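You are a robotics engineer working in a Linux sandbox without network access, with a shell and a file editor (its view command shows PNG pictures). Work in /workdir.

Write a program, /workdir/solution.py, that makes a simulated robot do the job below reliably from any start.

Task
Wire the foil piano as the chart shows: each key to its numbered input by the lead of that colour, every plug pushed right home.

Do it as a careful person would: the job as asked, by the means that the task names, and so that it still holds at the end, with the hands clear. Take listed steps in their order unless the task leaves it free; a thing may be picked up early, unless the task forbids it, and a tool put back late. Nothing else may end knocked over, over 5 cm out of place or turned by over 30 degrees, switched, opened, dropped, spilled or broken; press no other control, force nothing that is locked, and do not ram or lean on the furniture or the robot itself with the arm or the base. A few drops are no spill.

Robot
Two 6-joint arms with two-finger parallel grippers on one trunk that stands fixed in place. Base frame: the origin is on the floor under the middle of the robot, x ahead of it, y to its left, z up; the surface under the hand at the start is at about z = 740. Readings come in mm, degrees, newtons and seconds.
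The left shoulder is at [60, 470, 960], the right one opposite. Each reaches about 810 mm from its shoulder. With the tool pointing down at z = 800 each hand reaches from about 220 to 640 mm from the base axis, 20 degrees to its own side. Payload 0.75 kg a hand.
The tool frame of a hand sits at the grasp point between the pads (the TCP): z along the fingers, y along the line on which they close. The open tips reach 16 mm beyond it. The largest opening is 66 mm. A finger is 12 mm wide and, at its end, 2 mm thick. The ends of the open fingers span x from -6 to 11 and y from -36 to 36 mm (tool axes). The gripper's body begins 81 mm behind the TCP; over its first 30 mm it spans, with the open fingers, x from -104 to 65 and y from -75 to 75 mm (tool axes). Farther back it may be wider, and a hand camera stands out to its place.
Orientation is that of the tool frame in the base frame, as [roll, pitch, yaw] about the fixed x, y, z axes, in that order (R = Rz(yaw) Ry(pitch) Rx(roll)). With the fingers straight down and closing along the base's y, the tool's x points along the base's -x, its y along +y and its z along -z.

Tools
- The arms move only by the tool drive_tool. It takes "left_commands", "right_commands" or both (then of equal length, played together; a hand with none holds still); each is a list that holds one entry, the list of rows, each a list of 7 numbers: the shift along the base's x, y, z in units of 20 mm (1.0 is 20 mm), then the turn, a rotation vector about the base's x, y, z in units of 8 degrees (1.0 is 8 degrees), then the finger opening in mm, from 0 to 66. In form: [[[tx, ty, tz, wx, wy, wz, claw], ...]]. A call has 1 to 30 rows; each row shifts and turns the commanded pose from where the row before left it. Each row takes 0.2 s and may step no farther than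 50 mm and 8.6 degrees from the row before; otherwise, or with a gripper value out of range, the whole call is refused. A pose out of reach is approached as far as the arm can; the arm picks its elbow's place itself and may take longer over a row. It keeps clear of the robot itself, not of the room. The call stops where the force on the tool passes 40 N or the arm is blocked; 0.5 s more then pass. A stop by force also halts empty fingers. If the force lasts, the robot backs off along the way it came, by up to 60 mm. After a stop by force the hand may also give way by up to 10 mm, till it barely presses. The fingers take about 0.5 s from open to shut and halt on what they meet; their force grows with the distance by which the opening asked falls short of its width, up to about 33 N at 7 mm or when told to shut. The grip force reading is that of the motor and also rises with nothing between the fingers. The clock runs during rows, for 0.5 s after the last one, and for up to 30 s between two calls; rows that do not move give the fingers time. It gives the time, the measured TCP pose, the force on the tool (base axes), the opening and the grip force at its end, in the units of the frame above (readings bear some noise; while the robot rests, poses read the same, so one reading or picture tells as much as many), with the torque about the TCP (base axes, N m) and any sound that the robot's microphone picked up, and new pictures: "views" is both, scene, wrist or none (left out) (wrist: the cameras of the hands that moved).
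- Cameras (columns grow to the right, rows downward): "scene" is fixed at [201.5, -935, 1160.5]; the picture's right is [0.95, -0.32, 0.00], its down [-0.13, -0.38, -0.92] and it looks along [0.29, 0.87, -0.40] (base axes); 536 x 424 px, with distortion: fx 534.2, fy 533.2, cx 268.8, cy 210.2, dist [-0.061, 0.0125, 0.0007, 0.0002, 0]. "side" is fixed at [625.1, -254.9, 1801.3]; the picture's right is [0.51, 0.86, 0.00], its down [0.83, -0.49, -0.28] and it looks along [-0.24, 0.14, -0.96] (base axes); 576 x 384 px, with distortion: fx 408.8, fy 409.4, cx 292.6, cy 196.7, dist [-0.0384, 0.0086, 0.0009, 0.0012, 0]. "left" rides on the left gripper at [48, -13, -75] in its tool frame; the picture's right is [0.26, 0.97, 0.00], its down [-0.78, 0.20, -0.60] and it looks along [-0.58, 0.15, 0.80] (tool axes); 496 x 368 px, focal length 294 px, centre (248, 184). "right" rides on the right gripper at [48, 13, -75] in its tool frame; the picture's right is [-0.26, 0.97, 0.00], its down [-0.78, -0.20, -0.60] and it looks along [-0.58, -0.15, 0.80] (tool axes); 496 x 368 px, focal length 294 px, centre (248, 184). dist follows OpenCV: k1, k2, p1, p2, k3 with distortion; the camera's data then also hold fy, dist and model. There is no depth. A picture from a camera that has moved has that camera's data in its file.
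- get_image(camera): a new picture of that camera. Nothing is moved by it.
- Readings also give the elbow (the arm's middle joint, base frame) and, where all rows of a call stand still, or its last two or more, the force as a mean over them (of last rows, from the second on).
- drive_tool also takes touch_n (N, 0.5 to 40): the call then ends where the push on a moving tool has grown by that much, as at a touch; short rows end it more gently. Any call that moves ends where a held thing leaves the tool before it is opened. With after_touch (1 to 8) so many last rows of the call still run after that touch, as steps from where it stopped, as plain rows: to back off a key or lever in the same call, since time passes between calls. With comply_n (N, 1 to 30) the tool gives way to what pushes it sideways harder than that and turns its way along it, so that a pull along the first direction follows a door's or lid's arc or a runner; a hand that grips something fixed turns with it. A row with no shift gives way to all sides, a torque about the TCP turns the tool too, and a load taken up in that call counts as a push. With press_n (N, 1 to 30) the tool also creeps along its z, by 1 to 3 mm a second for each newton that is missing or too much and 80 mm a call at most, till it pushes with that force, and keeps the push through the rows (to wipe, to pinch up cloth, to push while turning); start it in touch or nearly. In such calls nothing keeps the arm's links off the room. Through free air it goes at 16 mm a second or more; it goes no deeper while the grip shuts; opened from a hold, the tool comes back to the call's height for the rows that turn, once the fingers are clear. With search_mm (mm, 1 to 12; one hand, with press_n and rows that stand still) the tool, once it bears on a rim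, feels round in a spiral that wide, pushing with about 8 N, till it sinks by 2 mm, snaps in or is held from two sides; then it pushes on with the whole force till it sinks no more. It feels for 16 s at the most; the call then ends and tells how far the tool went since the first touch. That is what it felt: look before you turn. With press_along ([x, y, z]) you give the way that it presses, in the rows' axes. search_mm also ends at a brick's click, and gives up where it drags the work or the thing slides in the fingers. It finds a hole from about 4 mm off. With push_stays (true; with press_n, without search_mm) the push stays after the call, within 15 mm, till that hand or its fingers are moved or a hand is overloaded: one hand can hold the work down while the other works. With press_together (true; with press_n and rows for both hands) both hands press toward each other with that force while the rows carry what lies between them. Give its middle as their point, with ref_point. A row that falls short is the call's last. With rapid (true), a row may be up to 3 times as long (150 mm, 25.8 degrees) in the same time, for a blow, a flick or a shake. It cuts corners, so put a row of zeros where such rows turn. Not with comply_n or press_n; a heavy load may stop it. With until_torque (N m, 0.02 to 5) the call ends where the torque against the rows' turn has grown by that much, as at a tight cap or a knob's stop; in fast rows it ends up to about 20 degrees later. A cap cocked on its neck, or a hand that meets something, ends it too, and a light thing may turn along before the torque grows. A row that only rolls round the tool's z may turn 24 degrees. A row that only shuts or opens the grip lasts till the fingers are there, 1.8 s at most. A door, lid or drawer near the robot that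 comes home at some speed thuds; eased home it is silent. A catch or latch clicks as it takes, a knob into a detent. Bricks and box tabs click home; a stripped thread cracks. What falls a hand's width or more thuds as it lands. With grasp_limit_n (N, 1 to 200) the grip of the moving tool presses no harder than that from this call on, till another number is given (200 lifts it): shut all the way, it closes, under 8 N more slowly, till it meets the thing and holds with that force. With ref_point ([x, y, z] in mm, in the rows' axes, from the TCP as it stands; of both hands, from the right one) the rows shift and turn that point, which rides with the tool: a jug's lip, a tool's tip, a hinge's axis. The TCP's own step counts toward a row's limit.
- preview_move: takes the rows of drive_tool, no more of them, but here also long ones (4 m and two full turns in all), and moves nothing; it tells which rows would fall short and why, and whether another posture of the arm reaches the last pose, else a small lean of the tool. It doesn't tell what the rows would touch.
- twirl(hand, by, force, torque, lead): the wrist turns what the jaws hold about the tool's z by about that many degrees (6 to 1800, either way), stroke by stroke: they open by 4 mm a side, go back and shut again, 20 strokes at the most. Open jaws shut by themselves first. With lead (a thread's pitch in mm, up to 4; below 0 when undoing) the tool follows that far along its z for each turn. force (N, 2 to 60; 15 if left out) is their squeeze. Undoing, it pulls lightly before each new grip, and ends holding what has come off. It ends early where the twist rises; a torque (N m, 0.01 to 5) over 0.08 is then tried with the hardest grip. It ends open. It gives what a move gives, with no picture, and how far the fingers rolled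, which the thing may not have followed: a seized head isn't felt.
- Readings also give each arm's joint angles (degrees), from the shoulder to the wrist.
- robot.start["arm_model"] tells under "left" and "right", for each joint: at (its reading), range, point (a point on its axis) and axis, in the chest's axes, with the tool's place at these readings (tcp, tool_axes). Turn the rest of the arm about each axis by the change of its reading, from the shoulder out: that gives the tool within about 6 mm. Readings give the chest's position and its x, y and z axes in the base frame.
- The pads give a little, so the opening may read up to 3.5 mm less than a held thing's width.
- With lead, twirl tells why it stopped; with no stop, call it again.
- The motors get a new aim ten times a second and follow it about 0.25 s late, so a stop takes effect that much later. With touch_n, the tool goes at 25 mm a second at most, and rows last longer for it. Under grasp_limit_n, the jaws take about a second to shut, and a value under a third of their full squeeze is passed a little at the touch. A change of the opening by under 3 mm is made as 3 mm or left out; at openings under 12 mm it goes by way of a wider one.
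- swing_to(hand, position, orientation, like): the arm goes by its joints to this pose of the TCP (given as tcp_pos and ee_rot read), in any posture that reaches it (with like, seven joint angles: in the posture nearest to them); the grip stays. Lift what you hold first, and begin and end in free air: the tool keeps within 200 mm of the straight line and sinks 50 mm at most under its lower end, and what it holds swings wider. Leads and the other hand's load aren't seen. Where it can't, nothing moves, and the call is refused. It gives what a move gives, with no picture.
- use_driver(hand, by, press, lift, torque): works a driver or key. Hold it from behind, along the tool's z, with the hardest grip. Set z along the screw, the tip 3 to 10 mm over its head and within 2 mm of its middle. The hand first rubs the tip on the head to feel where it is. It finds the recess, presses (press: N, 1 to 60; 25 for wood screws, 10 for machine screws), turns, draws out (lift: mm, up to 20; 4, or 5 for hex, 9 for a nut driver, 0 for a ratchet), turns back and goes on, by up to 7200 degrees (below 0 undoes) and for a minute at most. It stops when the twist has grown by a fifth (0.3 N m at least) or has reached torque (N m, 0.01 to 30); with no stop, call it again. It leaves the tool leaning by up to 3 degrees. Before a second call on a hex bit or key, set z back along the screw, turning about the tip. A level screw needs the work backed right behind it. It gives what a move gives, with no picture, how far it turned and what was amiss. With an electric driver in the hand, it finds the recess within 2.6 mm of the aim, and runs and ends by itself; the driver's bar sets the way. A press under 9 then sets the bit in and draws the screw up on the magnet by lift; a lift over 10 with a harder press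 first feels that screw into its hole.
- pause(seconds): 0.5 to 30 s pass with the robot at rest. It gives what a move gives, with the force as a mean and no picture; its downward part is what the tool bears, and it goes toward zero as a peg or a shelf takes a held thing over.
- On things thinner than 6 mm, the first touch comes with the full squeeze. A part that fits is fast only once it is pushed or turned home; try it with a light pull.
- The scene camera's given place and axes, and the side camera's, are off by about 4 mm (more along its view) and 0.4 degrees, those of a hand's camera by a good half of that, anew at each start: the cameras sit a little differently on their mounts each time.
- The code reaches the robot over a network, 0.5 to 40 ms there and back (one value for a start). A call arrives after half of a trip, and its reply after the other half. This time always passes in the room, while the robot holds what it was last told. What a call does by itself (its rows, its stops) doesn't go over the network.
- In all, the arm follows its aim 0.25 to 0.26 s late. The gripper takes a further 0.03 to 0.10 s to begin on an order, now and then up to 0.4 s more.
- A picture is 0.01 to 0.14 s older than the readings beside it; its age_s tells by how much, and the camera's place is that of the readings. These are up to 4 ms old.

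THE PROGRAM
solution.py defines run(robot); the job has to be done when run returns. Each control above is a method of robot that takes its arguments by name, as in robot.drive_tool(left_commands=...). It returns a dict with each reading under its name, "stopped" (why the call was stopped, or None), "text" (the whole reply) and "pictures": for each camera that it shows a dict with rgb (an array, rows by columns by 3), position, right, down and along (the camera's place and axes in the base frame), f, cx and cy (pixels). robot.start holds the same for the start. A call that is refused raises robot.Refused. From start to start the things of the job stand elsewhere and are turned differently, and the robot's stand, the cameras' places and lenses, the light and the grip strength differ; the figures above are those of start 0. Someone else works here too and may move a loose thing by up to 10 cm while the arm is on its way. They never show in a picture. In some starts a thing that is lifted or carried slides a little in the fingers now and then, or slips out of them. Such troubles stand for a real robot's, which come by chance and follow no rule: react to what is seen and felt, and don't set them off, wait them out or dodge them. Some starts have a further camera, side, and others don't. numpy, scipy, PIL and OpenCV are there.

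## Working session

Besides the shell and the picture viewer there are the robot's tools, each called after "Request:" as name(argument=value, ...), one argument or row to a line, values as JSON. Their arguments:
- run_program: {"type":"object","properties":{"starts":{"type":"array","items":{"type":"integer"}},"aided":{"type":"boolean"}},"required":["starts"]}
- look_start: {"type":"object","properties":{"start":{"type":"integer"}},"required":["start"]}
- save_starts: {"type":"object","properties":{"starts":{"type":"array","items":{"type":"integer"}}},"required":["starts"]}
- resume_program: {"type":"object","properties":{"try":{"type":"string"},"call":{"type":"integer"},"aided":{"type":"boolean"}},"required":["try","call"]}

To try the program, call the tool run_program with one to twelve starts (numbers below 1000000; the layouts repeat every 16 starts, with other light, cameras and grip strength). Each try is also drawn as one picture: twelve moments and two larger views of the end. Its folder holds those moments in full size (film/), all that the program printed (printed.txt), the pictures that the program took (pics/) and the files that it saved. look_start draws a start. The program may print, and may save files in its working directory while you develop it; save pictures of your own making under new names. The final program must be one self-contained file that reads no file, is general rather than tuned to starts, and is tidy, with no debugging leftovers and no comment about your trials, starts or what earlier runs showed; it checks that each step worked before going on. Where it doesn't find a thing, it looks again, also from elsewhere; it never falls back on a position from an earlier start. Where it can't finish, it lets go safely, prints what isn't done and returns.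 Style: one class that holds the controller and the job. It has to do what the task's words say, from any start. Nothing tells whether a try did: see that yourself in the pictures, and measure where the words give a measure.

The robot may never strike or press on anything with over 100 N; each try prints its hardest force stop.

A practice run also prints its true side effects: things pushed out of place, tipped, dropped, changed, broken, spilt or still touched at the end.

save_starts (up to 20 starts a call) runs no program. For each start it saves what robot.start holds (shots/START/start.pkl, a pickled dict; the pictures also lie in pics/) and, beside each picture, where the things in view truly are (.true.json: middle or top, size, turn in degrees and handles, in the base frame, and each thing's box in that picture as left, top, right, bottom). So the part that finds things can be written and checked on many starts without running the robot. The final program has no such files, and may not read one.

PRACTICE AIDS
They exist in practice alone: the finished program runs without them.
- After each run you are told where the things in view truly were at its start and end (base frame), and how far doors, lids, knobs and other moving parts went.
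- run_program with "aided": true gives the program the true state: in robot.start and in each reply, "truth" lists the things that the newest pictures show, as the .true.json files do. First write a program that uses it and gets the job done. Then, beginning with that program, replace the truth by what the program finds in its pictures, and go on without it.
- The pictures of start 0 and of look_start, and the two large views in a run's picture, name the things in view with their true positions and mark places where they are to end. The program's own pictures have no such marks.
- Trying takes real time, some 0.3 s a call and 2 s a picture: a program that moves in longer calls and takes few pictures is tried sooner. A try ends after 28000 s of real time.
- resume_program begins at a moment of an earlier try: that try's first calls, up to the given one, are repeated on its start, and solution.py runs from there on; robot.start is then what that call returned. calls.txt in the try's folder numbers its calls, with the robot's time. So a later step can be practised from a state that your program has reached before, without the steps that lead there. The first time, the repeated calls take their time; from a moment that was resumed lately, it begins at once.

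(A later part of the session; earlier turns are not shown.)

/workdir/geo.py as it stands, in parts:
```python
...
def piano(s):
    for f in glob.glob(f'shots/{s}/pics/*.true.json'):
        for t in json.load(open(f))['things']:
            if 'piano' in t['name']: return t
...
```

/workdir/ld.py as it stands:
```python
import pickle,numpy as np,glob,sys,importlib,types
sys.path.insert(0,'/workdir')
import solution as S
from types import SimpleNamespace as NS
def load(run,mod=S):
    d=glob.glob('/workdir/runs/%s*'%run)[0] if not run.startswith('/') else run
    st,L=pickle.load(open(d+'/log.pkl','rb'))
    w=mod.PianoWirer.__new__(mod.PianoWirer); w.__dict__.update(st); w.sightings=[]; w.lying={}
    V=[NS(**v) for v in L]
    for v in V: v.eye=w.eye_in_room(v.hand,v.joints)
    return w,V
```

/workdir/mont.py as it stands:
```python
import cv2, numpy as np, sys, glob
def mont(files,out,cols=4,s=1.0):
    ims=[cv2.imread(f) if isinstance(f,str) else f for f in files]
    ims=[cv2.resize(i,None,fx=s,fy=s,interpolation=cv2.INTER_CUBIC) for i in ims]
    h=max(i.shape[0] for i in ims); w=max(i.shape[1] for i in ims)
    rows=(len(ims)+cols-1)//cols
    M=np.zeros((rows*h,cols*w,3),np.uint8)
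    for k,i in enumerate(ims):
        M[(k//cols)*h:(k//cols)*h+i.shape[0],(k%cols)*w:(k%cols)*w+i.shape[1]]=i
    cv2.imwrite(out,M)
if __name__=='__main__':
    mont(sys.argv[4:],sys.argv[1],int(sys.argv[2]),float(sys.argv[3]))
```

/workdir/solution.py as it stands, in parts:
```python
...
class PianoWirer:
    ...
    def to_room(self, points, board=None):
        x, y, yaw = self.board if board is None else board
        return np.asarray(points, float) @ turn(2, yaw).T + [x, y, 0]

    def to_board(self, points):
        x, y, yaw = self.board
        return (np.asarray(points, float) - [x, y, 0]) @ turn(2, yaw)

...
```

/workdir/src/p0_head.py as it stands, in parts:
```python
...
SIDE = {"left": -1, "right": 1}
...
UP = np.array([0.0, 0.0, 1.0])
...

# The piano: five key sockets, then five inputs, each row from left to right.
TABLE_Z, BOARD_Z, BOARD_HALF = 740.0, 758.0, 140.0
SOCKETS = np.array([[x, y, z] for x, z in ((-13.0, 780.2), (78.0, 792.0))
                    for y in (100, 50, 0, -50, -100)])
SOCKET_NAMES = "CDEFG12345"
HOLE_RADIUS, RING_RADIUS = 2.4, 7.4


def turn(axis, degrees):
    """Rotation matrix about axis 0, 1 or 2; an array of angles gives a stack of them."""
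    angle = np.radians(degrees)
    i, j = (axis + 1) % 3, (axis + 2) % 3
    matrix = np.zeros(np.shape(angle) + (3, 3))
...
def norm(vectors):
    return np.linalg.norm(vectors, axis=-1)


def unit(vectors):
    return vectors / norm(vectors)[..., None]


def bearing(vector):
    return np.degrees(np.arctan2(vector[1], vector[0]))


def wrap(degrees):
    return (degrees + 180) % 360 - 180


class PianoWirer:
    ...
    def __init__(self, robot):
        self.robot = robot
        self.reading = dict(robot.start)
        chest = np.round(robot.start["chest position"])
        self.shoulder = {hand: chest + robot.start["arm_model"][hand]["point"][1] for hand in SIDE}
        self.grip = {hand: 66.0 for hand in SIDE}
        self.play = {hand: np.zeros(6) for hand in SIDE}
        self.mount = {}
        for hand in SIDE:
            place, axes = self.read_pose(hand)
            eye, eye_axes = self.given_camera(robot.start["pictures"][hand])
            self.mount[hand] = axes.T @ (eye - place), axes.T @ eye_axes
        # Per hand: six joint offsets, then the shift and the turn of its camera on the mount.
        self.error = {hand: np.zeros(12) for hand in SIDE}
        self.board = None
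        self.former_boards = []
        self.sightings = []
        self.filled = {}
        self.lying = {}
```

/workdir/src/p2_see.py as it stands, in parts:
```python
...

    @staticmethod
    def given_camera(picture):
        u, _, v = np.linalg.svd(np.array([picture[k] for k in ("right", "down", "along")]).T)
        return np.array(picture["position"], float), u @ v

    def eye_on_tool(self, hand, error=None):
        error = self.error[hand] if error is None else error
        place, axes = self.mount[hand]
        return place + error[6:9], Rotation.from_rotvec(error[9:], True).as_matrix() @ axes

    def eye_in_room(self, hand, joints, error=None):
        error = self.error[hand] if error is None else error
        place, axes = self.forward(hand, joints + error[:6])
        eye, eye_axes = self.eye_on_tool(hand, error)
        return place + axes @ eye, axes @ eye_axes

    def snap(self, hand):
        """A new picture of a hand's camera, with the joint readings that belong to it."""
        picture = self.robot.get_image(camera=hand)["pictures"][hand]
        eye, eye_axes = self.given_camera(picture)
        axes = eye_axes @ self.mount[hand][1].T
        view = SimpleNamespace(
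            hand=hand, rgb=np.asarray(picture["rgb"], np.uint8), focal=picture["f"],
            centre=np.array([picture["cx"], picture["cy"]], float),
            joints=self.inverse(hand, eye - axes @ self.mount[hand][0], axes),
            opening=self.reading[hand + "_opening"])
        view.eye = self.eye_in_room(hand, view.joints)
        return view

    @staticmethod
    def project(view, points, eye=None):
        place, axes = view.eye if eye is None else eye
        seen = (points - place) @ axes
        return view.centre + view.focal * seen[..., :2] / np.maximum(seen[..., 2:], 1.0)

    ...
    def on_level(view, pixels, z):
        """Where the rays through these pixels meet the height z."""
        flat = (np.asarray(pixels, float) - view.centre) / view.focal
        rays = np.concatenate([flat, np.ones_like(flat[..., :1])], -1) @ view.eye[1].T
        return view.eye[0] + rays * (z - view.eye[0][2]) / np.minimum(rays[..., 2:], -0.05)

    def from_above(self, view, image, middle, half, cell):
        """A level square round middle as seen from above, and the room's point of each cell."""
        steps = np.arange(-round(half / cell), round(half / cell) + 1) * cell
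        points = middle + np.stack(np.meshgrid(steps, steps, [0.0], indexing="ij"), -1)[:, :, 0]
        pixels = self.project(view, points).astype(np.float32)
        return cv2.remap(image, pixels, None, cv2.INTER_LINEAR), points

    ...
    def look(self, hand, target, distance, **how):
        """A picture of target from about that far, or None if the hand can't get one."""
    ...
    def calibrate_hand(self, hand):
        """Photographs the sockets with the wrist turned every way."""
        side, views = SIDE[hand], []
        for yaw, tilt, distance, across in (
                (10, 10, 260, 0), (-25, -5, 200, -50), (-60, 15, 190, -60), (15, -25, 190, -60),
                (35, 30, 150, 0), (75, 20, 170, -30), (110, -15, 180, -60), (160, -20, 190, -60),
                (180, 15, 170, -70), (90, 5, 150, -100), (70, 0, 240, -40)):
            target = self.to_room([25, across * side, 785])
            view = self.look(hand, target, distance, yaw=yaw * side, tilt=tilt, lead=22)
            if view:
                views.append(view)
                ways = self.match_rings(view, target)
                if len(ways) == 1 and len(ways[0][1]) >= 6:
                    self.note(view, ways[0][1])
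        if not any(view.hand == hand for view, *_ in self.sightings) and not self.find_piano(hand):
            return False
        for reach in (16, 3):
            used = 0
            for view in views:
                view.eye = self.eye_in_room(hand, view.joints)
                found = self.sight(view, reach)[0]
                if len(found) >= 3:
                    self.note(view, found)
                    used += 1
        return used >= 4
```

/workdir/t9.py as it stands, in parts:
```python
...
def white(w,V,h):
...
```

View /workdir/v/a.png

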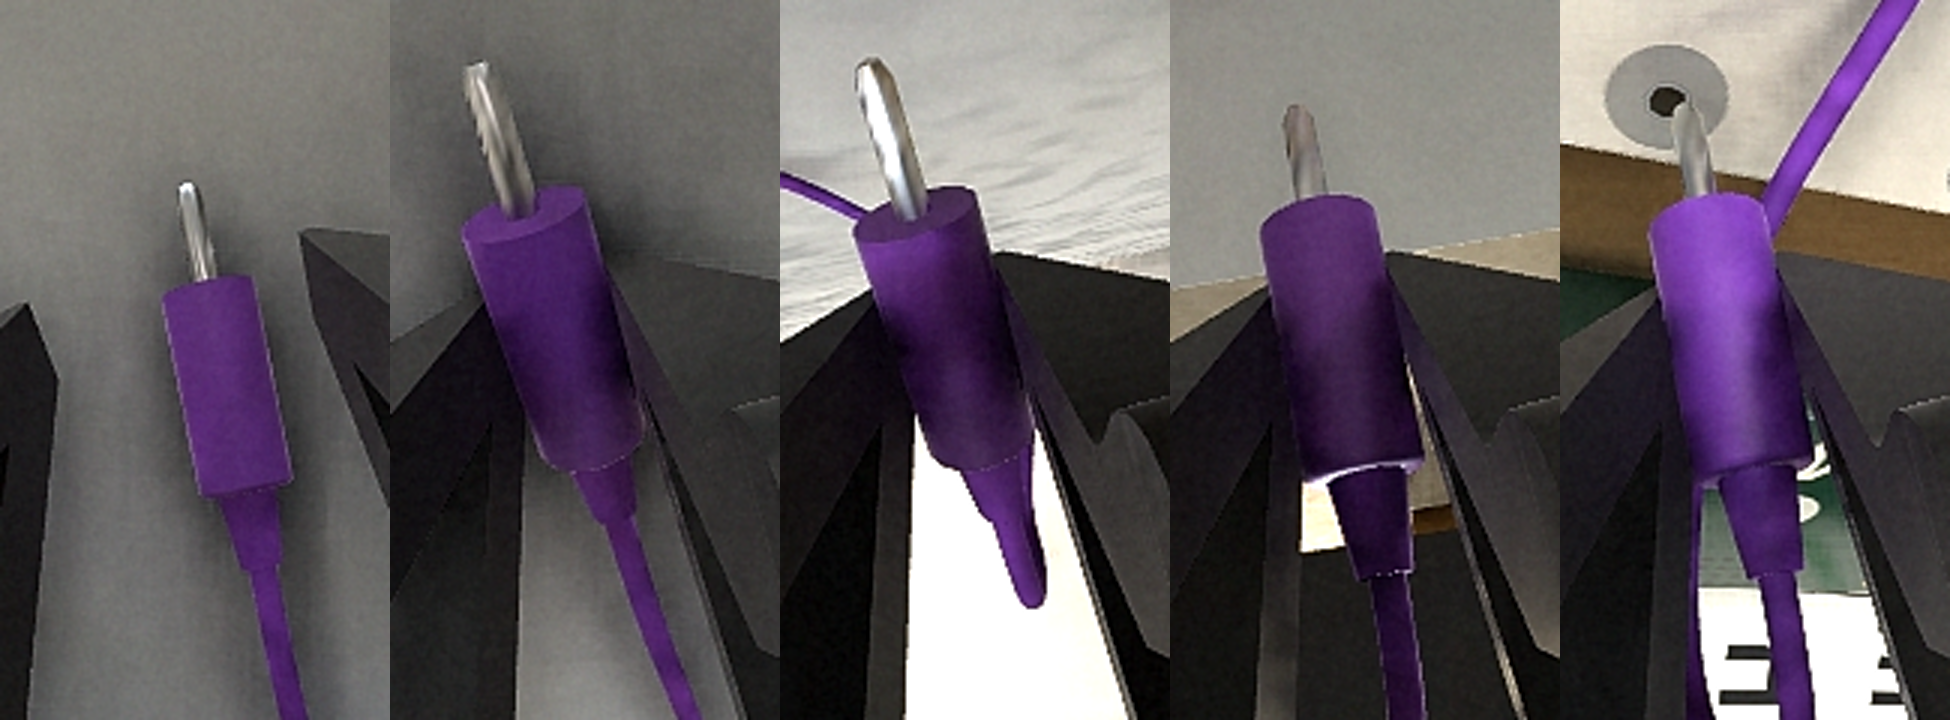

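```bash
cd /workdir && python3 - <<'E'
s=open('src/p0_head.py').read()
s=s.replace('''HOLE_RADIUS, RING_RADIUS = 2.4, 7.4
''','''HOLE_RADIUS, RING_RADIUS = 2.4, 7.4

# The leads: hue and saturation, and a plug's measures from the middle of its body.
COLOURS = {"red": (1, 0.78), "yellow": (44, 0.87), "green": (135, 0.63), "blue": (222, 0.76),
           "purple": (272, 0.63)}
PLUG_RADIUS, BODY_HALF, PIN_TIP, CONE_END = 6.0, 14.0, 27.0, -24.0
''')
s=s.replace('''        self.board = None
''','''        self.white = {hand: np.ones(3, np.float32) for hand in SIDE}
        self.board = None
''')
open('src/p0_head.py','w').write(s)
s=open('src/p2_see.py').read()
s=s.replace('''        return used >= 4
''','''        faces = [self.sample(view.rgb, self.project(view, self.to_room(SOCKETS[k] + [0, y, 0])))
                 for view, _, k, _ in self.sightings if view.hand == hand and k < 5
                 for y in (-14, 14)]
        shades = [face / face.mean() for face in faces if 40 < face.max() < 250]
        if shades:
            self.white[hand] = np.median(shades, axis=0).astype(np.float32)
        return used >= 4
''')
s=s.replace('''    def from_above(''','''    @staticmethod
    def sample(image, pixels):
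        """The image's values at an array of pixels, zero outside it."""
        table = np.asarray(pixels, np.float32).reshape((-1,) + ((1,) + np.shape(pixels))[-2:])
        values = cv2.remap(image, table, None, cv2.INTER_LINEAR)
        return values.reshape(np.shape(pixels)[:-1] + image.shape[2:])

    def clear(self, view):
        """1 where the fingers don't hide the view."""
        mask = np.ones(view.rgb.shape[:2], np.float32)
        for side in (-1, 1):
            outline = FINGER_OUTLINE * [1, side, 1] + [0, side * view.opening / 2, 0]
            outer, tip, heel, inner = self.project(view, outline, self.eye_on_tool(view.hand))
            corners = [tip + 900 * unit(outer - tip), tip, heel, heel + 900 * unit(inner - heel)]
            cv2.fillPoly(mask, [np.int32(corners)], 0)
        return cv2.erode(mask, np.ones((7, 7)), borderValue=0)

    def chroma(self, view):
        """Saturation and hue of each pixel as a complex number."""
        rgb = cv2.GaussianBlur(view.rgb / self.white[view.hand], (0, 0), 0.6)
        hue, saturation, value = np.moveaxis(cv2.cvtColor(rgb, cv2.COLOR_RGB2HSV), -1, 0)
        return saturation * np.clip(value / 14, 0, 1) * np.exp(1j * np.radians(hue))

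    def likeness(self, view, colour):
        """1 for a pixel of a lead's colour, 0 for a grey one."""
        hue, saturation = COLOURS[colour]
        ratio = self.chroma(view) / (saturation * np.exp(1j * np.radians(hue)))
        return np.clip(1 - np.hypot(np.minimum(ratio.real - 1, 0), 1.5 * ratio.imag), 0, 1)

    def from_above(''')
s=s.replace('''        pixels = self.project(view, points).astype(np.float32)
        return cv2.remap(image, pixels, None, cv2.INTER_LINEAR), points''','''        return self.sample(image, self.project(view, points)), points''')
open('src/p2_see.py','w').write(s)
s=open('src/p0_head.py').read()
s=s.replace('''
# The piano: five''','''FINGER_OUTLINE = np.array([[20, 40, -25], [10, 1, 17], [-5, 0, 16], [-13, 0, -50]], float)

# The piano: five''')
open('src/p0_head.py','w').write(s)
E
cat > src/p3_plug.py <<'E'
    # ---------------------------------------------------------------- the chart

    def chart_in(self, view):
        """The chart's lines as {colour: (key, input)}, or None if the picture doesn't show all."""
        heights, lefts = np.arange(770.0, 1010, 1.5), np.arange(330.0, -330, -1.5)
        plane = np.stack(np.meshgrid(240.0, lefts, heights, indexing="ij"), -1)[0]
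        pixels = self.project(view, self.to_room(plane.transpose(1, 0, 2)))
        chroma = self.chroma(view) * self.clear(view)
        chroma = self.sample(np.dstack([chroma.real, chroma.imag]), pixels) @ [1, 1j]
        tracks = np.full((len(heights), len(COLOURS)), np.nan)
        for index, (hue, _) in enumerate(COLOURS.values()):
            mask = np.uint8((abs(chroma) > 0.27) & (abs(wrap(np.angle(chroma, True) - hue)) < 22))
            mask -= cv2.morphologyEx(mask, cv2.MORPH_OPEN, np.ones((1, 15)))
            _, labels, stats, _ = cv2.connectedComponentsWithStats(mask)
            mask &= (stats[:, cv2.CC_STAT_HEIGHT] > 15)[labels]
            for row, line in enumerate(mask):
                columns = np.flatnonzero(line)
                if len(columns) and np.ptp(columns) < 15:
                    tracks[row, index] = columns.mean()
        gaps = np.diff(np.sort(tracks, axis=1), axis=1)
        even = np.flatnonzero((gaps.min(1) > 20) & (gaps.min(1) > 0.55 * gaps.max(1)))
        if len(even) < 6 or even[-2] - even[1] < 1.3 * gaps[even].mean():
            return None
        keys, inputs = (np.argsort(np.argsort(tracks[row])) for row in even[[1, -2]])
        return {colour: (int(k), 5 + int(i)) for colour, k, i in zip(COLOURS, keys, inputs)}

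    def read_chart(self):
        """Looks at the chart from place after place until two pictures agree."""
        readings = []
        for distance, hand, y in itertools.product((480, 400, 560), ("left", "right"),
                                                   (0, 50, -50, 110, -110)):
            view = self.look(hand, self.to_room([250, y, 860]), distance,
                             yaw=self.board[2], tilt=12, lead=52)
            wiring = view and self.chart_in(view)
            if wiring and wiring in readings:
                return wiring
            readings.append(wiring)
        return None

    # ---------------------------------------------------------------- the plugs

    @staticmethod
    def silhouette(eye, middle, pin):
        """Points on a plug's outline as seen from eye, and a point just inside each of them."""
        ahead = (eye - middle) @ pin
        toward = eye - middle - ahead * pin
        across, lean = np.cross(pin, unit(toward)), PLUG_RADIUS / norm(toward)
        rows = [(s, side * r, r * lean, s, side * (r - 1), r * lean) for side in (-1, 1)
                for s, r in [(s, PLUG_RADIUS) for s in np.linspace(-12, 12, 9)]
                + [(-18.0, 3.4), (-20.0, 3.1), (-22.0, 2.8)]]
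        for end, widths in ((BODY_HALF, (0.8, 1.6, 2.4, 3.0, 3.6, 4.2, 4.8)),
                            (-BODY_HALF, (4.4, 4.7, 5.0, 5.3))):
            half = -1 if (ahead - end) * end > 0 else 1
            for y in np.outer(widths, (-1, 1)).ravel():
                z = half * np.sqrt(PLUG_RADIUS ** 2 - y * y)
                rows.append((end, y, z, end - np.sign(end), y, z))
        points = middle + np.reshape(rows, (-1, 2, 3)) @ np.array([pin, across, unit(toward)])
        return points[:, 0], points[:, 1]

    def fit_plug(self, shots, shape, start, spread, reaches=(7, 4, 2.5)):
        """Fits a plug's outline to the edges of its colour.

        A shot is (view, eye, likeness, clear); shape turns the unknowns, expected within spread
        of start, into the plug's middle and pin direction. Returns the unknowns and the share
        of the outline that was found in the worst shot.
        """
        def outline(shot, x):
            view, eye = shot[:2]
            return [self.project(view, points, eye)
                    for points in self.silhouette(eye[0], *shape(x))]

        x = np.array(start, float)
        for reach in reaches:
            edges = []
            for shot in shots:
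                rim, inside = outline(shot, x)
                outward = unit(rim - inside)
                steps = np.arange(-reach - 2, reach + 2.1, 0.25)
                track = rim[:, None] + steps[:, None] * outward[:, None]
                fall = cv2.filter2D(self.sample(shot[2], track), -1, EDGE_FILTER)[:, 8:-8]
                best = (fall * np.exp(-(steps[8:-8] / reach) ** 2 / 2)).argmax(1)
                strength = fall[np.arange(len(rim)), best]
                shown = self.sample(shot[3], rim) > 0.9
                edges.append((rim + steps[8 + best, None] * outward, outward,
                              np.clip((strength - 0.08) / 0.2, 0, 1) * shown, shown))

            def offsets(x):
                return [((outline(shot, x)[0] - edge[0]) * edge[1]).sum(1)
                        for shot, edge in zip(shots, edges)]

            def misfit(x):
                off = np.concatenate(offsets(x)) / (0.2 + reach / 5)
                weight = np.concatenate([edge[2] for edge in edges])
                return np.r_[weight * off / np.sqrt(1 + (off / 2) ** 2), (x - start) / spread]

            x = least_squares(misfit, x, x_scale=spread, max_nfev=8).x
        return x, min(((abs(off) < 1.3) & (edge[2] > 0.3)).sum() / max(edge[3].sum(), 30)
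                      for off, edge in zip(offsets(x), edges))

    def ground(self, point):
        """Height of the table or the piano under a point."""
        x, y, _ = self.to_board(point)
        if abs(y) < 127 and (-45 < x < 0 or 44 < x < 132):
            return SOCKETS[0 if x < 0 else 5, 2]
        return BOARD_Z if max(abs(x), abs(y)) < BOARD_HALF else TABLE_Z

    def table_shot(self, view, colour):
        """A shot for fit_plug with the plugs that are already in their sockets blanked out."""
        clear = self.clear(view)
        for socket, owner in self.filled.items():
            if owner == colour:
                foot = self.to_room(SOCKETS[socket])
                ends = np.int32(self.project(view, np.array([foot, foot + 38 * UP])))
                width = min(200, int(18 * view.focal / norm(foot + 20 * UP - view.eye[0])))
                cv2.line(clear, tuple(ends[0]), tuple(ends[1]), 0, width)
        return view, view.eye, self.likeness(view, colour), clear

    @staticmethod
    def lying_shape(x):
        return x[:3], turn(2, x[3]) @ turn(1, x[4])[:, 0]

    def refine(self, shots, middle, pin, spread=(6, 6, 4, 15, 8)):
        """The lying plug that fits the shots best near this guess."""
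        start = np.r_[middle, bearing(pin), -np.degrees(np.arcsin(pin[2]))]
        x, quality = self.fit_plug(shots, self.lying_shape, start, np.array(spread, float))
        middle, pin = self.lying_shape(x)
        return SimpleNamespace(middle=middle, pin=pin, quality=quality, shot=shots[-1])

    def plugs_in(self, view, colour):
        """The loose plugs of a colour in a picture, clearest first."""
        shot, cell = self.table_shot(view, colour), 1.25
        level = TABLE_Z + PLUG_RADIUS + 4
        middle = self.on_level(view, view.centre * [1, 0.65], level)
        half = min(260.0, 0.9 * (view.eye[0][2] - level) + 40)
        limit = {"yellow": 0.62, "green": 0.62}.get(colour, 0.5)
        image, points = self.from_above(
            view, np.clip((shot[2] - limit) / 0.2 + 0.5, 0, 1) * shot[3], middle, half, cell)
        if cv2.blur(image, (7, 7)).max() < 0.5:
            return []
        steps = np.arange(-24, 25) * cell
        grid = np.stack(np.meshgrid(steps, steps, indexing="ij"), -1)
        yaws, scores = range(0, 360, 15), []
        for yaw in yaws:
            along, across = np.moveaxis(grid @ turn(2, yaw)[:2, :2], -1, 0)
            across = abs(across)
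            zones = ((1.0, (abs(along) < 13) & (across < 5.5)),
                     (0.2, (abs(along + 21) < 6) & (across < 2.5)),
                     (-0.7, (abs(along + 4) < 20) & (abs(across - 11) < 2.5)),
                     (-0.5, (abs(along - 22) < 4) & (across < 7)))
            kernel = sum(weight * zone / zone.sum() for weight, zone in zones)
            scores.append(cv2.filter2D(image, -1, kernel))
        score, plugs = np.max(scores, axis=0), []
        peaks = np.argwhere((score > 0.5) & (score == cv2.dilate(score, np.ones((15, 15)))))
        for i, j in sorted(peaks, key=lambda at: -score[tuple(at)])[:4]:
            pixel = self.project(view, points[i, j])
            for z in (SOCKETS[5, 2], SOCKETS[0, 2], BOARD_Z, TABLE_Z):
                guess = self.on_level(view, pixel, z + PLUG_RADIUS)
                if self.ground(guess) >= z:
                    break
            pin = turn(2, yaws[np.argmax([layer[i, j] for layer in scores])])[:, 0]
            plug = self.refine([shot], guess, pin)
            if plug.quality > 0.5 and all(norm(plug.middle - p.middle) > 10 for p in plugs):
                plugs.append(plug)
        return sorted(plugs, key=lambda plug: -plug.quality)

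E
python3 - <<'E'
s=open('/workdir/src/p0_head.py').read()
s=s.replace('''-24.0
''','''-24.0
EDGE_FILTER = np.array([[-t * np.exp(-t * t / 32) for t in range(-8, 9)]]) / 14.3
''')
open('/workdir/src/p0_head.py','w').write(s)
import numpy as np
t=np.arange(1,9); print((t*np.exp(-t*t/32)).sum())
E
cat > mk.sh <<'E'
#!/bin/sh
cd /workdir; cat src/p[0-9]_*.py src/${1:-dev}.py > solution.py
E
chmod +x mk.sh; ./mk.sh dev0
cat > t10.py <<'E'
from ld import *
import cv2,time
from mont import mont
from geo import piano
np.set_printoptions(precision=1)
cal=pickle.load(open('cal2.pkl','rb'))
exec(open('t9.py').read().split('plot=')[0])
def prep(s):
    w,V=load('012_start%d'%s); w.__dict__.update(cal[s][0]); w.former_boards=[]
    for v in V: v.eye=w.eye_in_room(v.hand,v.joints)
    w.white={h:white(w,V,h).astype(np.float32) for h in S.SIDE}
    return w,V
if __name__=='__main__':
  good={'red':(0,6),'yellow':(1,5),'green':(2,7),'blue':(3,9),'purple':(4,8)}
  for s in range(112,124):
    w,V=prep(s); r=[(v.tag,w.chart_in(v)) for v in V]
    print(s,'chart',''.join('.' if c is None else ('+' if t!='chart' else 'C') if c==good else 'X' for t,c in r))
    t=piano(s%16); tb=np.r_[t['centre'][:2],t['yaw']+90]; t0=time.time(); E=[]; miss=0
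    for v in V:
        if v.tag!='survey': continue
        for c in S.COLOURS:
            T=[(w.to_room((np.array(a['centre'])-[*tb[:2],0])@S.turn(2,tb[2])),a['yaw']+90-tb[2]+w.board[2]) for a in v.truth if a['name']==c+' plug']
            P=w.plugs_in(v,c)
            for p in P:
                d=[S.norm(p.middle+p.pin*1.5-a[0]) for a in T]
                if not d or min(d)>20: print('   false',v.n,c,p.middle,p.quality); continue
                a=T[np.argmin(d)]; E.append(np.r_[p.middle+p.pin*1.5-a[0],S.wrap(S.bearing(p.pin)-a[1]),p.quality*10])
            for a in T:
                ring=w.project(v,a[0]+np.array([[20,0,0],[-25,0,0],[0,12,0],[0,-12,0]]))
                if (w.sample(w.clear(v),ring)>.9).all() and not any(S.norm(p.middle-a[0])<20 for p in P): print('   miss',v.n,c,a[0])
    E=np.array(E); print('   n',len(E),'mean',E.mean(0),'sd',E.std(0),'max',abs(E).max(0),'minq',E[:,4].min(),'t %.1f'%(time.time()-t0))
E
python3 t10.py
```

```text
14.258488531173374
112 chart ....................C.........
   false 22 yellow [616.  -85.2 796.2] 0.696969696969697
   false 22 yellow [612.2 -47.7 794. ] 0.5869565217391305
   false 27 blue [ 604.6 -509.3  746. ] 0.6
   false 28 yellow [ 354.1 -838.6  747.4] 0.7619047619047619
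   n 23 mean [-2.4  0.2  2.2  0.   9.6] sd [2.3 0.8 2.6 2.  1. ] max [ 7.   1.6  8.3  4.2 10. ] minq 5.666666666666666 t 5.4
113 chart .....................C.........
   false 22 yellow [532.2  90.7 794.4] 0.6956521739130435
   false 29 blue [ 312.  -618.9  746.9] 0.5434782608695652
   false 29 blue [ 619.8 -307.1  744.2] 0.5217391304347826
   n 26 mean [-1.9  1.   1.3 -7.   9.6] sd [ 1.4  1.4  3.3 34.4  1. ] max [  3.5   5.3  10.1 178.9  10. ] minq 5.483870967741935 t 4.9
114 chart ............+.....C....C....
   false 19 red [416.3 169.5 745.5] 0.5666666666666667
   false 19 yellow [546.8 -84.7 796.8] 0.5217391304347826
   false 20 red [521.6 232.2 743.2] 0.5217391304347826
   false 21 red [519.2 232.3 745.1] 0.5434782608695652
   false 22 red [522.2 232.5 744.4] 0.5434782608695652
   false 24 purple [ 404.  -492.2  744.5] 0.5434782608695652
   false 26 yellow [ 313.7 -839.   747.4] 0.5434782608695652
   false 26 blue [ 558.2 -858.   747.1] 0.6086956521739131
   n 21 mean [-2.9  0.1  2.4  1.4  9.9] sd [2.2 1.4 3.9 2.5 0.3] max [ 6.1  3.1 11.2  7.5 10. ] minq 8.709677419354838 t 5.7
115 chart ..............+........C.........
   false 24 red [499.5 258.4 745.4] 0.5161290322580645
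   false 29 purple [ 507.3 -213.1  744.1] 0.5217391304347826
   false 30 purple [ 513.4 -233.5  745.1] 0.5121951219512195
   false 31 yellow [ 324.  -725.7  747.1] 0.5333333333333333
   n 21 mean [-1.2 -0.6  0.5 -0.   9.8] sd [1.6 1.1 2.3 1.9 0.5] max [ 3.4  3.8  6.4  5.  10. ] minq 8.0 t 5.3
116 chart ............+++.........C....
   false 21 yellow [589.8 -44.  794.8] 0.6521739130434783
   false 26 blue [ 557.5 -480.7  744.8] 0.5227272727272727
   false 27 blue [ 303.6 -765.3  748.8] 0.5434782608695652
   n 17 mean [-2.5  0.6  2.5 -9.2  9.6] sd [ 2.8  1.2  1.8 41.1  0.9] max [  5.9   3.    6.5 173.4  10. ] minq 6.333333333333333 t 4.7
117 chart ......................C.........
   false 23 red [582.4 255.1 744.8] 0.5217391304347826
   false 23 yellow [550.9  76.  797. ] 0.8
   false 23 yellow [549.4 127.9 794.9] 0.717391304347826
   false 23 green [486.5 115.1 764. ] 0.5454545454545454
   false 23 green [485.5 127.2 764.1] 0.5333333333333333
   false 24 red [740.  219.3 746. ] 0.6304347826086957
   false 24 yellow [739.  124.6 746.7] 0.6304347826086957
   false 29 purple [730.8  -5.1 746.8] 0.6521739130434783
   n 24 mean [-1.8 -0.6  1.  -0.1  9.6] sd [1.9 0.8 2.5 1.7 0.6] max [ 4.3  2.1  8.2  3.4 10. ] minq 7.8125 t 4.9
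118 chart .................................
   false 24 yellow [523.7 153.9 796.2] 0.5869565217391305
   false 24 yellow [523.2 135.7 794.7] 0.5526315789473685
   false 29 blue [ 588.1 -287.5  743.8] 0.5555555555555556
   false 30 green [748.8 -13.7 746.6] 0.5652173913043478
   false 30 blue [ 588.4 -287.7  745.2] 0.6
   false 31 blue [ 325.9 -568.4  745.1] 0.5434782608695652
   false 31 purple [ 558.6 -190.2  743.9] 0.5121951219512195
   n 21 mean [-0.7 -0.2  1.5  0.3  9.8] sd [1.4 0.9 2.9 1.2 0.4] max [ 3.   2.   9.2  2.7 10. ] minq 8.333333333333334 t 5.5
119 chart ......................C.........
   false 23 yellow [531.2  -6.1 796.6] 0.5652173913043478
   false 23 yellow [529.3  39.8 794.4] 0.5434782608695652
   false 24 red [746.   98.3 749. ] 0.6521739130434783
   false 24 green [513.5 429.7 744. ] 0.5217391304347826
   false 29 blue [ 530.3 -530.1  744.1] 0.5588235294117647
   false 30 blue [ 306.9 -667.9  747.1] 0.5652173913043478
   n 25 mean [-1.2  0.1  1.6 -7.1  9.8] sd [ 2.   1.1  2.9 34.9  0.5] max [  4.2   3.4  10.9 177.2  10. ] minq 8.0 t 4.9
120 chart ..............+.....C.........
   false 21 yellow [547.9 -58.6 796.3] 0.6304347826086957
   false 28 yellow [ 321.2 -779.1  743. ] 0.7105263157894737
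   false 28 blue [ 311.4 -713.6  750. ] 0.5434782608695652
   n 18 mean [-1.8  0.3  2.5  0.8  9.9] sd [0.8 1.5 2.9 1.7 0.2] max [ 4.   5.4  9.2  4.6 10. ] minq 9.347826086956522 t 5.1
121 chart .+...................C.........
   false 22 yellow [570.7  40.  795.3] 0.7391304347826086
   false 22 yellow [571.1   9.3 796.6] 0.7391304347826086
   false 23 yellow [568.3 106.  794.6] 0.6956521739130435
   false 23 yellow [568.5  85.3 793.6] 0.5217391304347826
   false 24 blue [287.1 455.9 746.3] 0.6216216216216216
   false 24 blue [287.3 437.9 745.2] 0.5161290322580645
   false 25 red [661.8 226.5 744.1] 0.5641025641025641
   n 28 mean [-0.9 -0.4  1.  -5.   9.5] sd [ 2.1  1.1  1.9 32.7  1.1] max [  6.2   2.8   6.2 174.5  10. ] minq 5.806451612903226 t 5.9
122 chart ..............................
   false 21 yellow [562.2 -44.6 795.6] 0.7608695652173914
   false 21 yellow [557.4 -23.4 796.4] 0.6086956521739131
   false 22 yellow [551.   13.6 797.5] 0.6756756756756757
   false 28 yellow [ 339.1 -785.3  747.4] 0.7666666666666667
   false 28 blue [ 320.7 -714.7  746.9] 0.5434782608695652
   false 28 blue [ 614.  -411.6  743.9] 0.5135135135135135
   n 24 mean [-0.   0.1  0.6  7.1  9. ] sd [ 3.7  1.2  1.8 36.   1.8] max [ 11.    4.3   4.6 179.3  10. ] minq 5.161290322580645 t 5.4
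123 chart ................................
   false 23 yellow [521.2  22.  793.6] 0.6956521739130435
   false 24 red [751.1 133.1 748.4] 0.6304347826086957
   false 24 yellow [751.7  40.5 748. ] 0.6086956521739131
   false 28 purple [ 345.  -232.6  745.5] 0.5333333333333333
   false 28 purple [ 454.2 -235.4  744.4] 0.5217391304347826
   false 30 blue [ 268.4 -665.8  745.3] 0.5434782608695652
   false 31 yellow [ 408.8 -716.2  744.9] 0.6
   n 17 mean [-2.5  0.7  4.1 -0.5  9. ] sd [1.  1.4 2.4 0.8 1.5] max [ 4.1  3.4 10.4  1.6 10. ] minq 5.333333333333333 t 5.4
```

```bash
cd /workdir && ls && cat mk.sh && wc -l src/* && cat src/p0_head.py src/p1_arm.py
```

```text
cal.pkl
cal1.py
cal2.pkl
cal2.py
cal3.py
cal4.py
exp
geo.py
ld.py
mk.sh
mont.py
pics
rings.py
runs
sheet.py
shots
solution.py
src
start0
t1.py
t10.py
t2.py
t3.py
t4.py
t5.py
t6.py
t7.py
t8.py
t9.py
v
#!/bin/sh
cd /workdir; cat src/p[0-9]_*.py src/${1:-dev}.py > solution.py
   39 src/dev0.py
  103 src/p0_head.py
  151 src/p1_arm.py
  273 src/p2_see.py
  165 src/p3_plug.py
  731 total
"""Wires the foil piano as its chart shows.

The hands first photograph the socket rings from several sides, which tells both where the piano
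stands and how each arm's readings are off. Every plug is then picked up from above, swivelled in
a light grip against the piano's front edge until its pin leads the fingers, and pushed home.

Lengths are in mm and angles in degrees. The piano's own frame has x from the keys to the inputs,
y to the left and z as in the room.
"""
import itertools
from types import SimpleNamespace

import cv2
import numpy as np
from scipy.optimize import least_squares
from scipy.spatial.transform import Rotation

SIDE = {"left": -1, "right": 1}
OTHER = {"left": "right", "right": "left"}
UP = np.array([0.0, 0.0, 1.0])

# The arm: link lengths, working ranges of the joints and the play that friction leaves them.
UPPER_ARM, FOREARM, HAND = np.array([60.0, 0.0, 300.0]), 300.0, 199.7
FLANGE = np.array([[0.0, 0.0, 1.0], [0.0, 1.0, 0.0], [-1.0, 0.0, 0.0]])
JOINT_MIN = np.array([-100.0, -60.0, 30.0, -110.0, 12.0, -171.0])
JOINT_MAX = np.array([130.0, 66.0, 168.0, 110.0, 121.0, 171.0])
JOINT_PLAY = np.array([0.22, 0.7, 0.3, 0.25, 0.25, 0.25])
GRIPPER_HULL = np.array([[x, s * y, z] for s in (-1, 1) for x, y, z in (
    (-104, 35, -96), (-104, 35, -140), (65, 35, -81), (25, 75, -81), (-25, 75, -81),
    (40, 40, -200), (-40, 40, -200))], float)
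FINGER_OUTLINE = np.array([[20, 40, -25], [10, 1, 17], [-5, 0, 16], [-13, 0, -50]], float)

# The piano: five key sockets, then five inputs, each row from left to right.
TABLE_Z, BOARD_Z, BOARD_HALF = 740.0, 758.0, 140.0
SOCKETS = np.array([[x, y, z] for x, z in ((-13.0, 780.2), (78.0, 792.0))
                    for y in (100, 50, 0, -50, -100)])
SOCKET_NAMES = "CDEFG12345"
HOLE_RADIUS, RING_RADIUS = 2.4, 7.4

# The leads: hue and saturation, and a plug's measures from the middle of its body.
COLOURS = {"red": (1, 0.78), "yellow": (44, 0.87), "green": (135, 0.63), "blue": (222, 0.76),
           "purple": (272, 0.63)}
PLUG_RADIUS, BODY_HALF, PIN_TIP, CONE_END = 6.0, 14.0, 27.0, -24.0
EDGE_FILTER = np.array([[-t * np.exp(-t * t / 32) for t in range(-8, 9)]]) / 14.3


def turn(axis, degrees):
    """Rotation matrix about axis 0, 1 or 2; an array of angles gives a stack of them."""
    angle = np.radians(degrees)
    i, j = (axis + 1) % 3, (axis + 2) % 3
    matrix = np.zeros(np.shape(angle) + (3, 3))
    matrix[..., axis, axis] = 1
    matrix[..., i, i] = matrix[..., j, j] = np.cos(angle)
    matrix[..., j, i] = np.sin(angle)
    matrix[..., i, j] = -matrix[..., j, i]
    return matrix


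def facing(yaw, tilt):
    """Tool axes with the camera behind the fingers, which point down and by tilt along yaw."""
    return turn(2, yaw) @ turn(1, 180 - tilt)


def norm(vectors):
    return np.linalg.norm(vectors, axis=-1)


def unit(vectors):
    return vectors / norm(vectors)[..., None]


def bearing(vector):
    return np.degrees(np.arctan2(vector[1], vector[0]))


def wrap(degrees):
    return (degrees + 180) % 360 - 180


class PianoWirer:
    """Controller and job."""

    def __init__(self, robot):
        self.robot = robot
        self.reading = dict(robot.start)
        chest = np.round(robot.start["chest position"])
        self.shoulder = {hand: chest + robot.start["arm_model"][hand]["point"][1] for hand in SIDE}
        self.grip = {hand: 66.0 for hand in SIDE}
        self.play = {hand: np.zeros(6) for hand in SIDE}
        self.mount = {}
        for hand in SIDE:
            place, axes = self.read_pose(hand)
            eye, eye_axes = self.given_camera(robot.start["pictures"][hand])
            self.mount[hand] = axes.T @ (eye - place), axes.T @ eye_axes
        # Per hand: six joint offsets, then the shift and the turn of its camera on the mount.
        self.error = {hand: np.zeros(12) for hand in SIDE}
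        self.white = {hand: np.ones(3, np.float32) for hand in SIDE}
        self.board = None
        self.former_boards = []
        self.sightings = []
        self.filled = {}
        self.lying = {}

    # ---------------------------------------------------------------- kinematics

    def forward(self, hand, joints):
        """Place and axes of the TCP; joints may be a stack."""
        side, q = SIDE[hand], np.moveaxis(joints, -1, 0)
        waist = turn(2, side * q[0])
        fore = waist @ turn(1, q[1] + q[2] - 90)
        wrist = self.shoulder[hand] + waist @ turn(1, q[1]) @ UPPER_ARM + FOREARM * fore[..., 0]
        axes = fore @ turn(0, side * q[3]) @ turn(1, q[4]) @ turn(0, side * q[5]) @ FLANGE
        return wrist + HAND * axes[..., 2], axes

    def inverse(self, hand, place, axes):
        """Joint angles for a pose; beyond its reach the arm comes out stretched."""
        side, upper = SIDE[hand], norm(UPPER_ARM)
        wrist = place - HAND * axes[:, 2] - self.shoulder[hand]
        far = min(norm(wrist), upper + FOREARM - 0.1)
        rise = np.degrees(np.arcsin(wrist[2] / norm(wrist)))
        above, below = np.degrees(np.arccos(np.clip(
            [(far ** 2 + a * a - b * b) / (2 * a * far)
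             for a, b in ((upper, FOREARM), (FOREARM, upper))], -1, 1)))
        shoulder = bearing(UPPER_ARM[::2]) - rise - above
        elbow = 90 - shoulder - rise + below
        m = (turn(2, bearing(wrist)) @ turn(1, below - rise)).T @ axes @ FLANGE.T
        return np.array([side * bearing(wrist), shoulder, elbow,
                         side * bearing([-m[2, 0], m[1, 0]]),
                         bearing([m[0, 0], norm(m[1:, 0])]),
                         side * bearing([m[0, 2], m[0, 1]])])

    def read_pose(self, hand):
        angles = self.reading[hand + "_ee_rot"]
        return (np.array(self.reading[hand + "_tcp_pos"], float),
                Rotation.from_euler("xyz", angles, degrees=True).as_matrix())

    def joints(self, hand):
        """Where the joints truly are."""
        return self.inverse(hand, *self.read_pose(hand)) + self.error[hand][:6]

    def pose(self, hand):
        return self.forward(hand, self.joints(hand))

    def to_room(self, points, board=None):
        x, y, yaw = self.board if board is None else board
        return np.asarray(points, float) @ turn(2, yaw).T + [x, y, 0]

    def to_board(self, points):
        x, y, yaw = self.board
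        return (np.asarray(points, float) - [x, y, 0]) @ turn(2, yaw)

    def strain(self, hand, place, axes):
        """How awkward a pose is; infinite if it is out of reach or the gripper has no room."""
        q = self.inverse(hand, place, axes) - self.error[hand][:6]
        if (q < JOINT_MIN).any() or (q > JOINT_MAX).any():
            return np.inf
        hull = place + GRIPPER_HULL @ axes.T
        floor = np.full(len(hull), TABLE_Z + 25)
        if self.board is not None:
            x, y, z = self.to_board(hull).T
            floor[np.maximum(abs(x), abs(y)) < BOARD_HALF + 15] = BOARD_Z + 20
            floor[(x > -50) & (abs(y) < BOARD_HALF)] = 835
            floor[x > BOARD_HALF + 0.25 * (z - TABLE_Z)] = np.inf
        if (hull[:, 2] < floor).any():
            return np.inf
        return (max(0, 50 - q[2]) / 10) ** 2 + (max(0, 30 - q[4]) / 8) ** 2 + (q[3] / 70) ** 4

    def easiest(self, hand, options):
        """The cheapest workable one of the (cost, place, axes) options as a pose, or None."""
        best, lowest = None, np.inf
        for cost, place, axes in sorted(options, key=lambda option: option[0]):
            if cost >= lowest:
                break
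            cost += self.strain(hand, place, axes)
            if cost < lowest:
                best, lowest = (place, axes), cost
        return best

    # ---------------------------------------------------------------- motion

    def send(self, hand, rows, **how):
        """Plays rows of shift and turn with the present grip; returns why they were stopped."""
        for first in range(0, len(rows), 30):
            part = [[*map(float, row), self.grip[hand]] for row in rows[first:first + 30]]
            reply = self.robot.drive_tool(**{hand + "_commands": [part]}, **how)
            self.reading.update(reply)
            if reply["stopped"]:
                self.play[hand] = np.zeros(6)
                return reply["stopped"]
        return None

    def set_grip(self, hand, opening, **how):
        self.grip[hand] = float(opening)
        self.send(hand, np.zeros((3, 6)), **how)

    def follow(self, hand, poses, step=30.0, **how):
        """Moves straight from pose to pose, taking up the joints' play wherever they reverse."""
        q, play, offset = self.joints(hand), self.play[hand], self.error[hand][:6]
        q[5] += 360 * round((self.reading[hand + "_joint angles"][6] - q[5]) / 360)
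        aims = [q - offset + JOINT_PLAY * play]
        for end, end_axes in poses:
            start, axes = self.forward(hand, q)
            roll, last = q[5], self.inverse(hand, end, end_axes)
            last[5] = wrap(last[5] - offset[5]) + offset[5]
            count = int(np.ceil(max(norm(end - start) / step, abs(last - q).sum() / 9, 1)))
            for share in np.arange(1, count + 1) / count:
                along = unit(axes[:, 2] + share * (end_axes[:, 2] - axes[:, 2]))
                goal = self.inverse(hand, start + share * (end - start),
                                    np.stack([along, along, along], 1))
                goal[5] = roll + share * (last[5] - roll)
                play = np.clip(play + (goal - q) / 0.06, -1, 1)
                q = goal
                aims.append(q - offset + JOINT_PLAY * play)
        places, axes = self.forward(hand, np.array(aims))
        turns = Rotation.from_matrix(axes[1:] @ axes[:-1].transpose(0, 2, 1)).as_rotvec(True)
        rows = []
        for shift, spin in zip(np.diff(places, axis=0), turns):
            parts = int(max(norm(shift) / 48, norm(spin) / 8.4)) + 1
            rows += [np.r_[shift / 20, spin / 8] / parts] * parts
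        self.play[hand] = play
        return self.send(hand, rows + [np.zeros(6)] * (0 if "touch_n" in how else 3), **how)

    def settle(self, hand, place, axes, within=1.0):
        """Corrects the pose until the TCP is that near; returns whether it got there."""
        for _ in range(5):
            now, now_axes = self.pose(hand)
            askew = np.degrees(Rotation.from_matrix(now_axes.T @ axes).magnitude())
            if norm(place - now) <= within and askew <= 1.5 * within:
                return True
            if self.follow(hand, [(place, axes if askew > within else now_axes)]):
                return False
        return norm(place - self.pose(hand)[0]) <= 3 * within

    def travel(self, hand, place, axes, height=None, within=None):
        """Goes to a pose by way of a height that clears whatever stands in between."""
        now, now_axes = self.pose(hand)
        if height is None:
            line = self.to_board(np.linspace(now, place, 12)) if self.board is not None else None
            crossing = line is None or ((line[:, 0] > -90) & (abs(line[:, 1]) < 175)).any()
            height = 880 if crossing else 820
        poses = [(point + UP * (height - point[2]), turned)
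                 for point, turned in ((now, now_axes), (place, axes)) if point[2] < height]
        if place[2] < height:
            stopped = self.follow(hand, poses) or self.follow(hand, [(place, axes)], 15)
        else:
            stopped = self.follow(hand, poses + [(place, axes)])
        return not stopped and (within is None or self.settle(hand, place, axes, within))

    def park(self, hand):
        place = self.shoulder[hand] + [215, 0, 40]
        if norm(self.pose(hand)[0] - place) > 40:
            self.grip[hand] = 66.0
            self.travel(hand, place, facing(0, 0))
```

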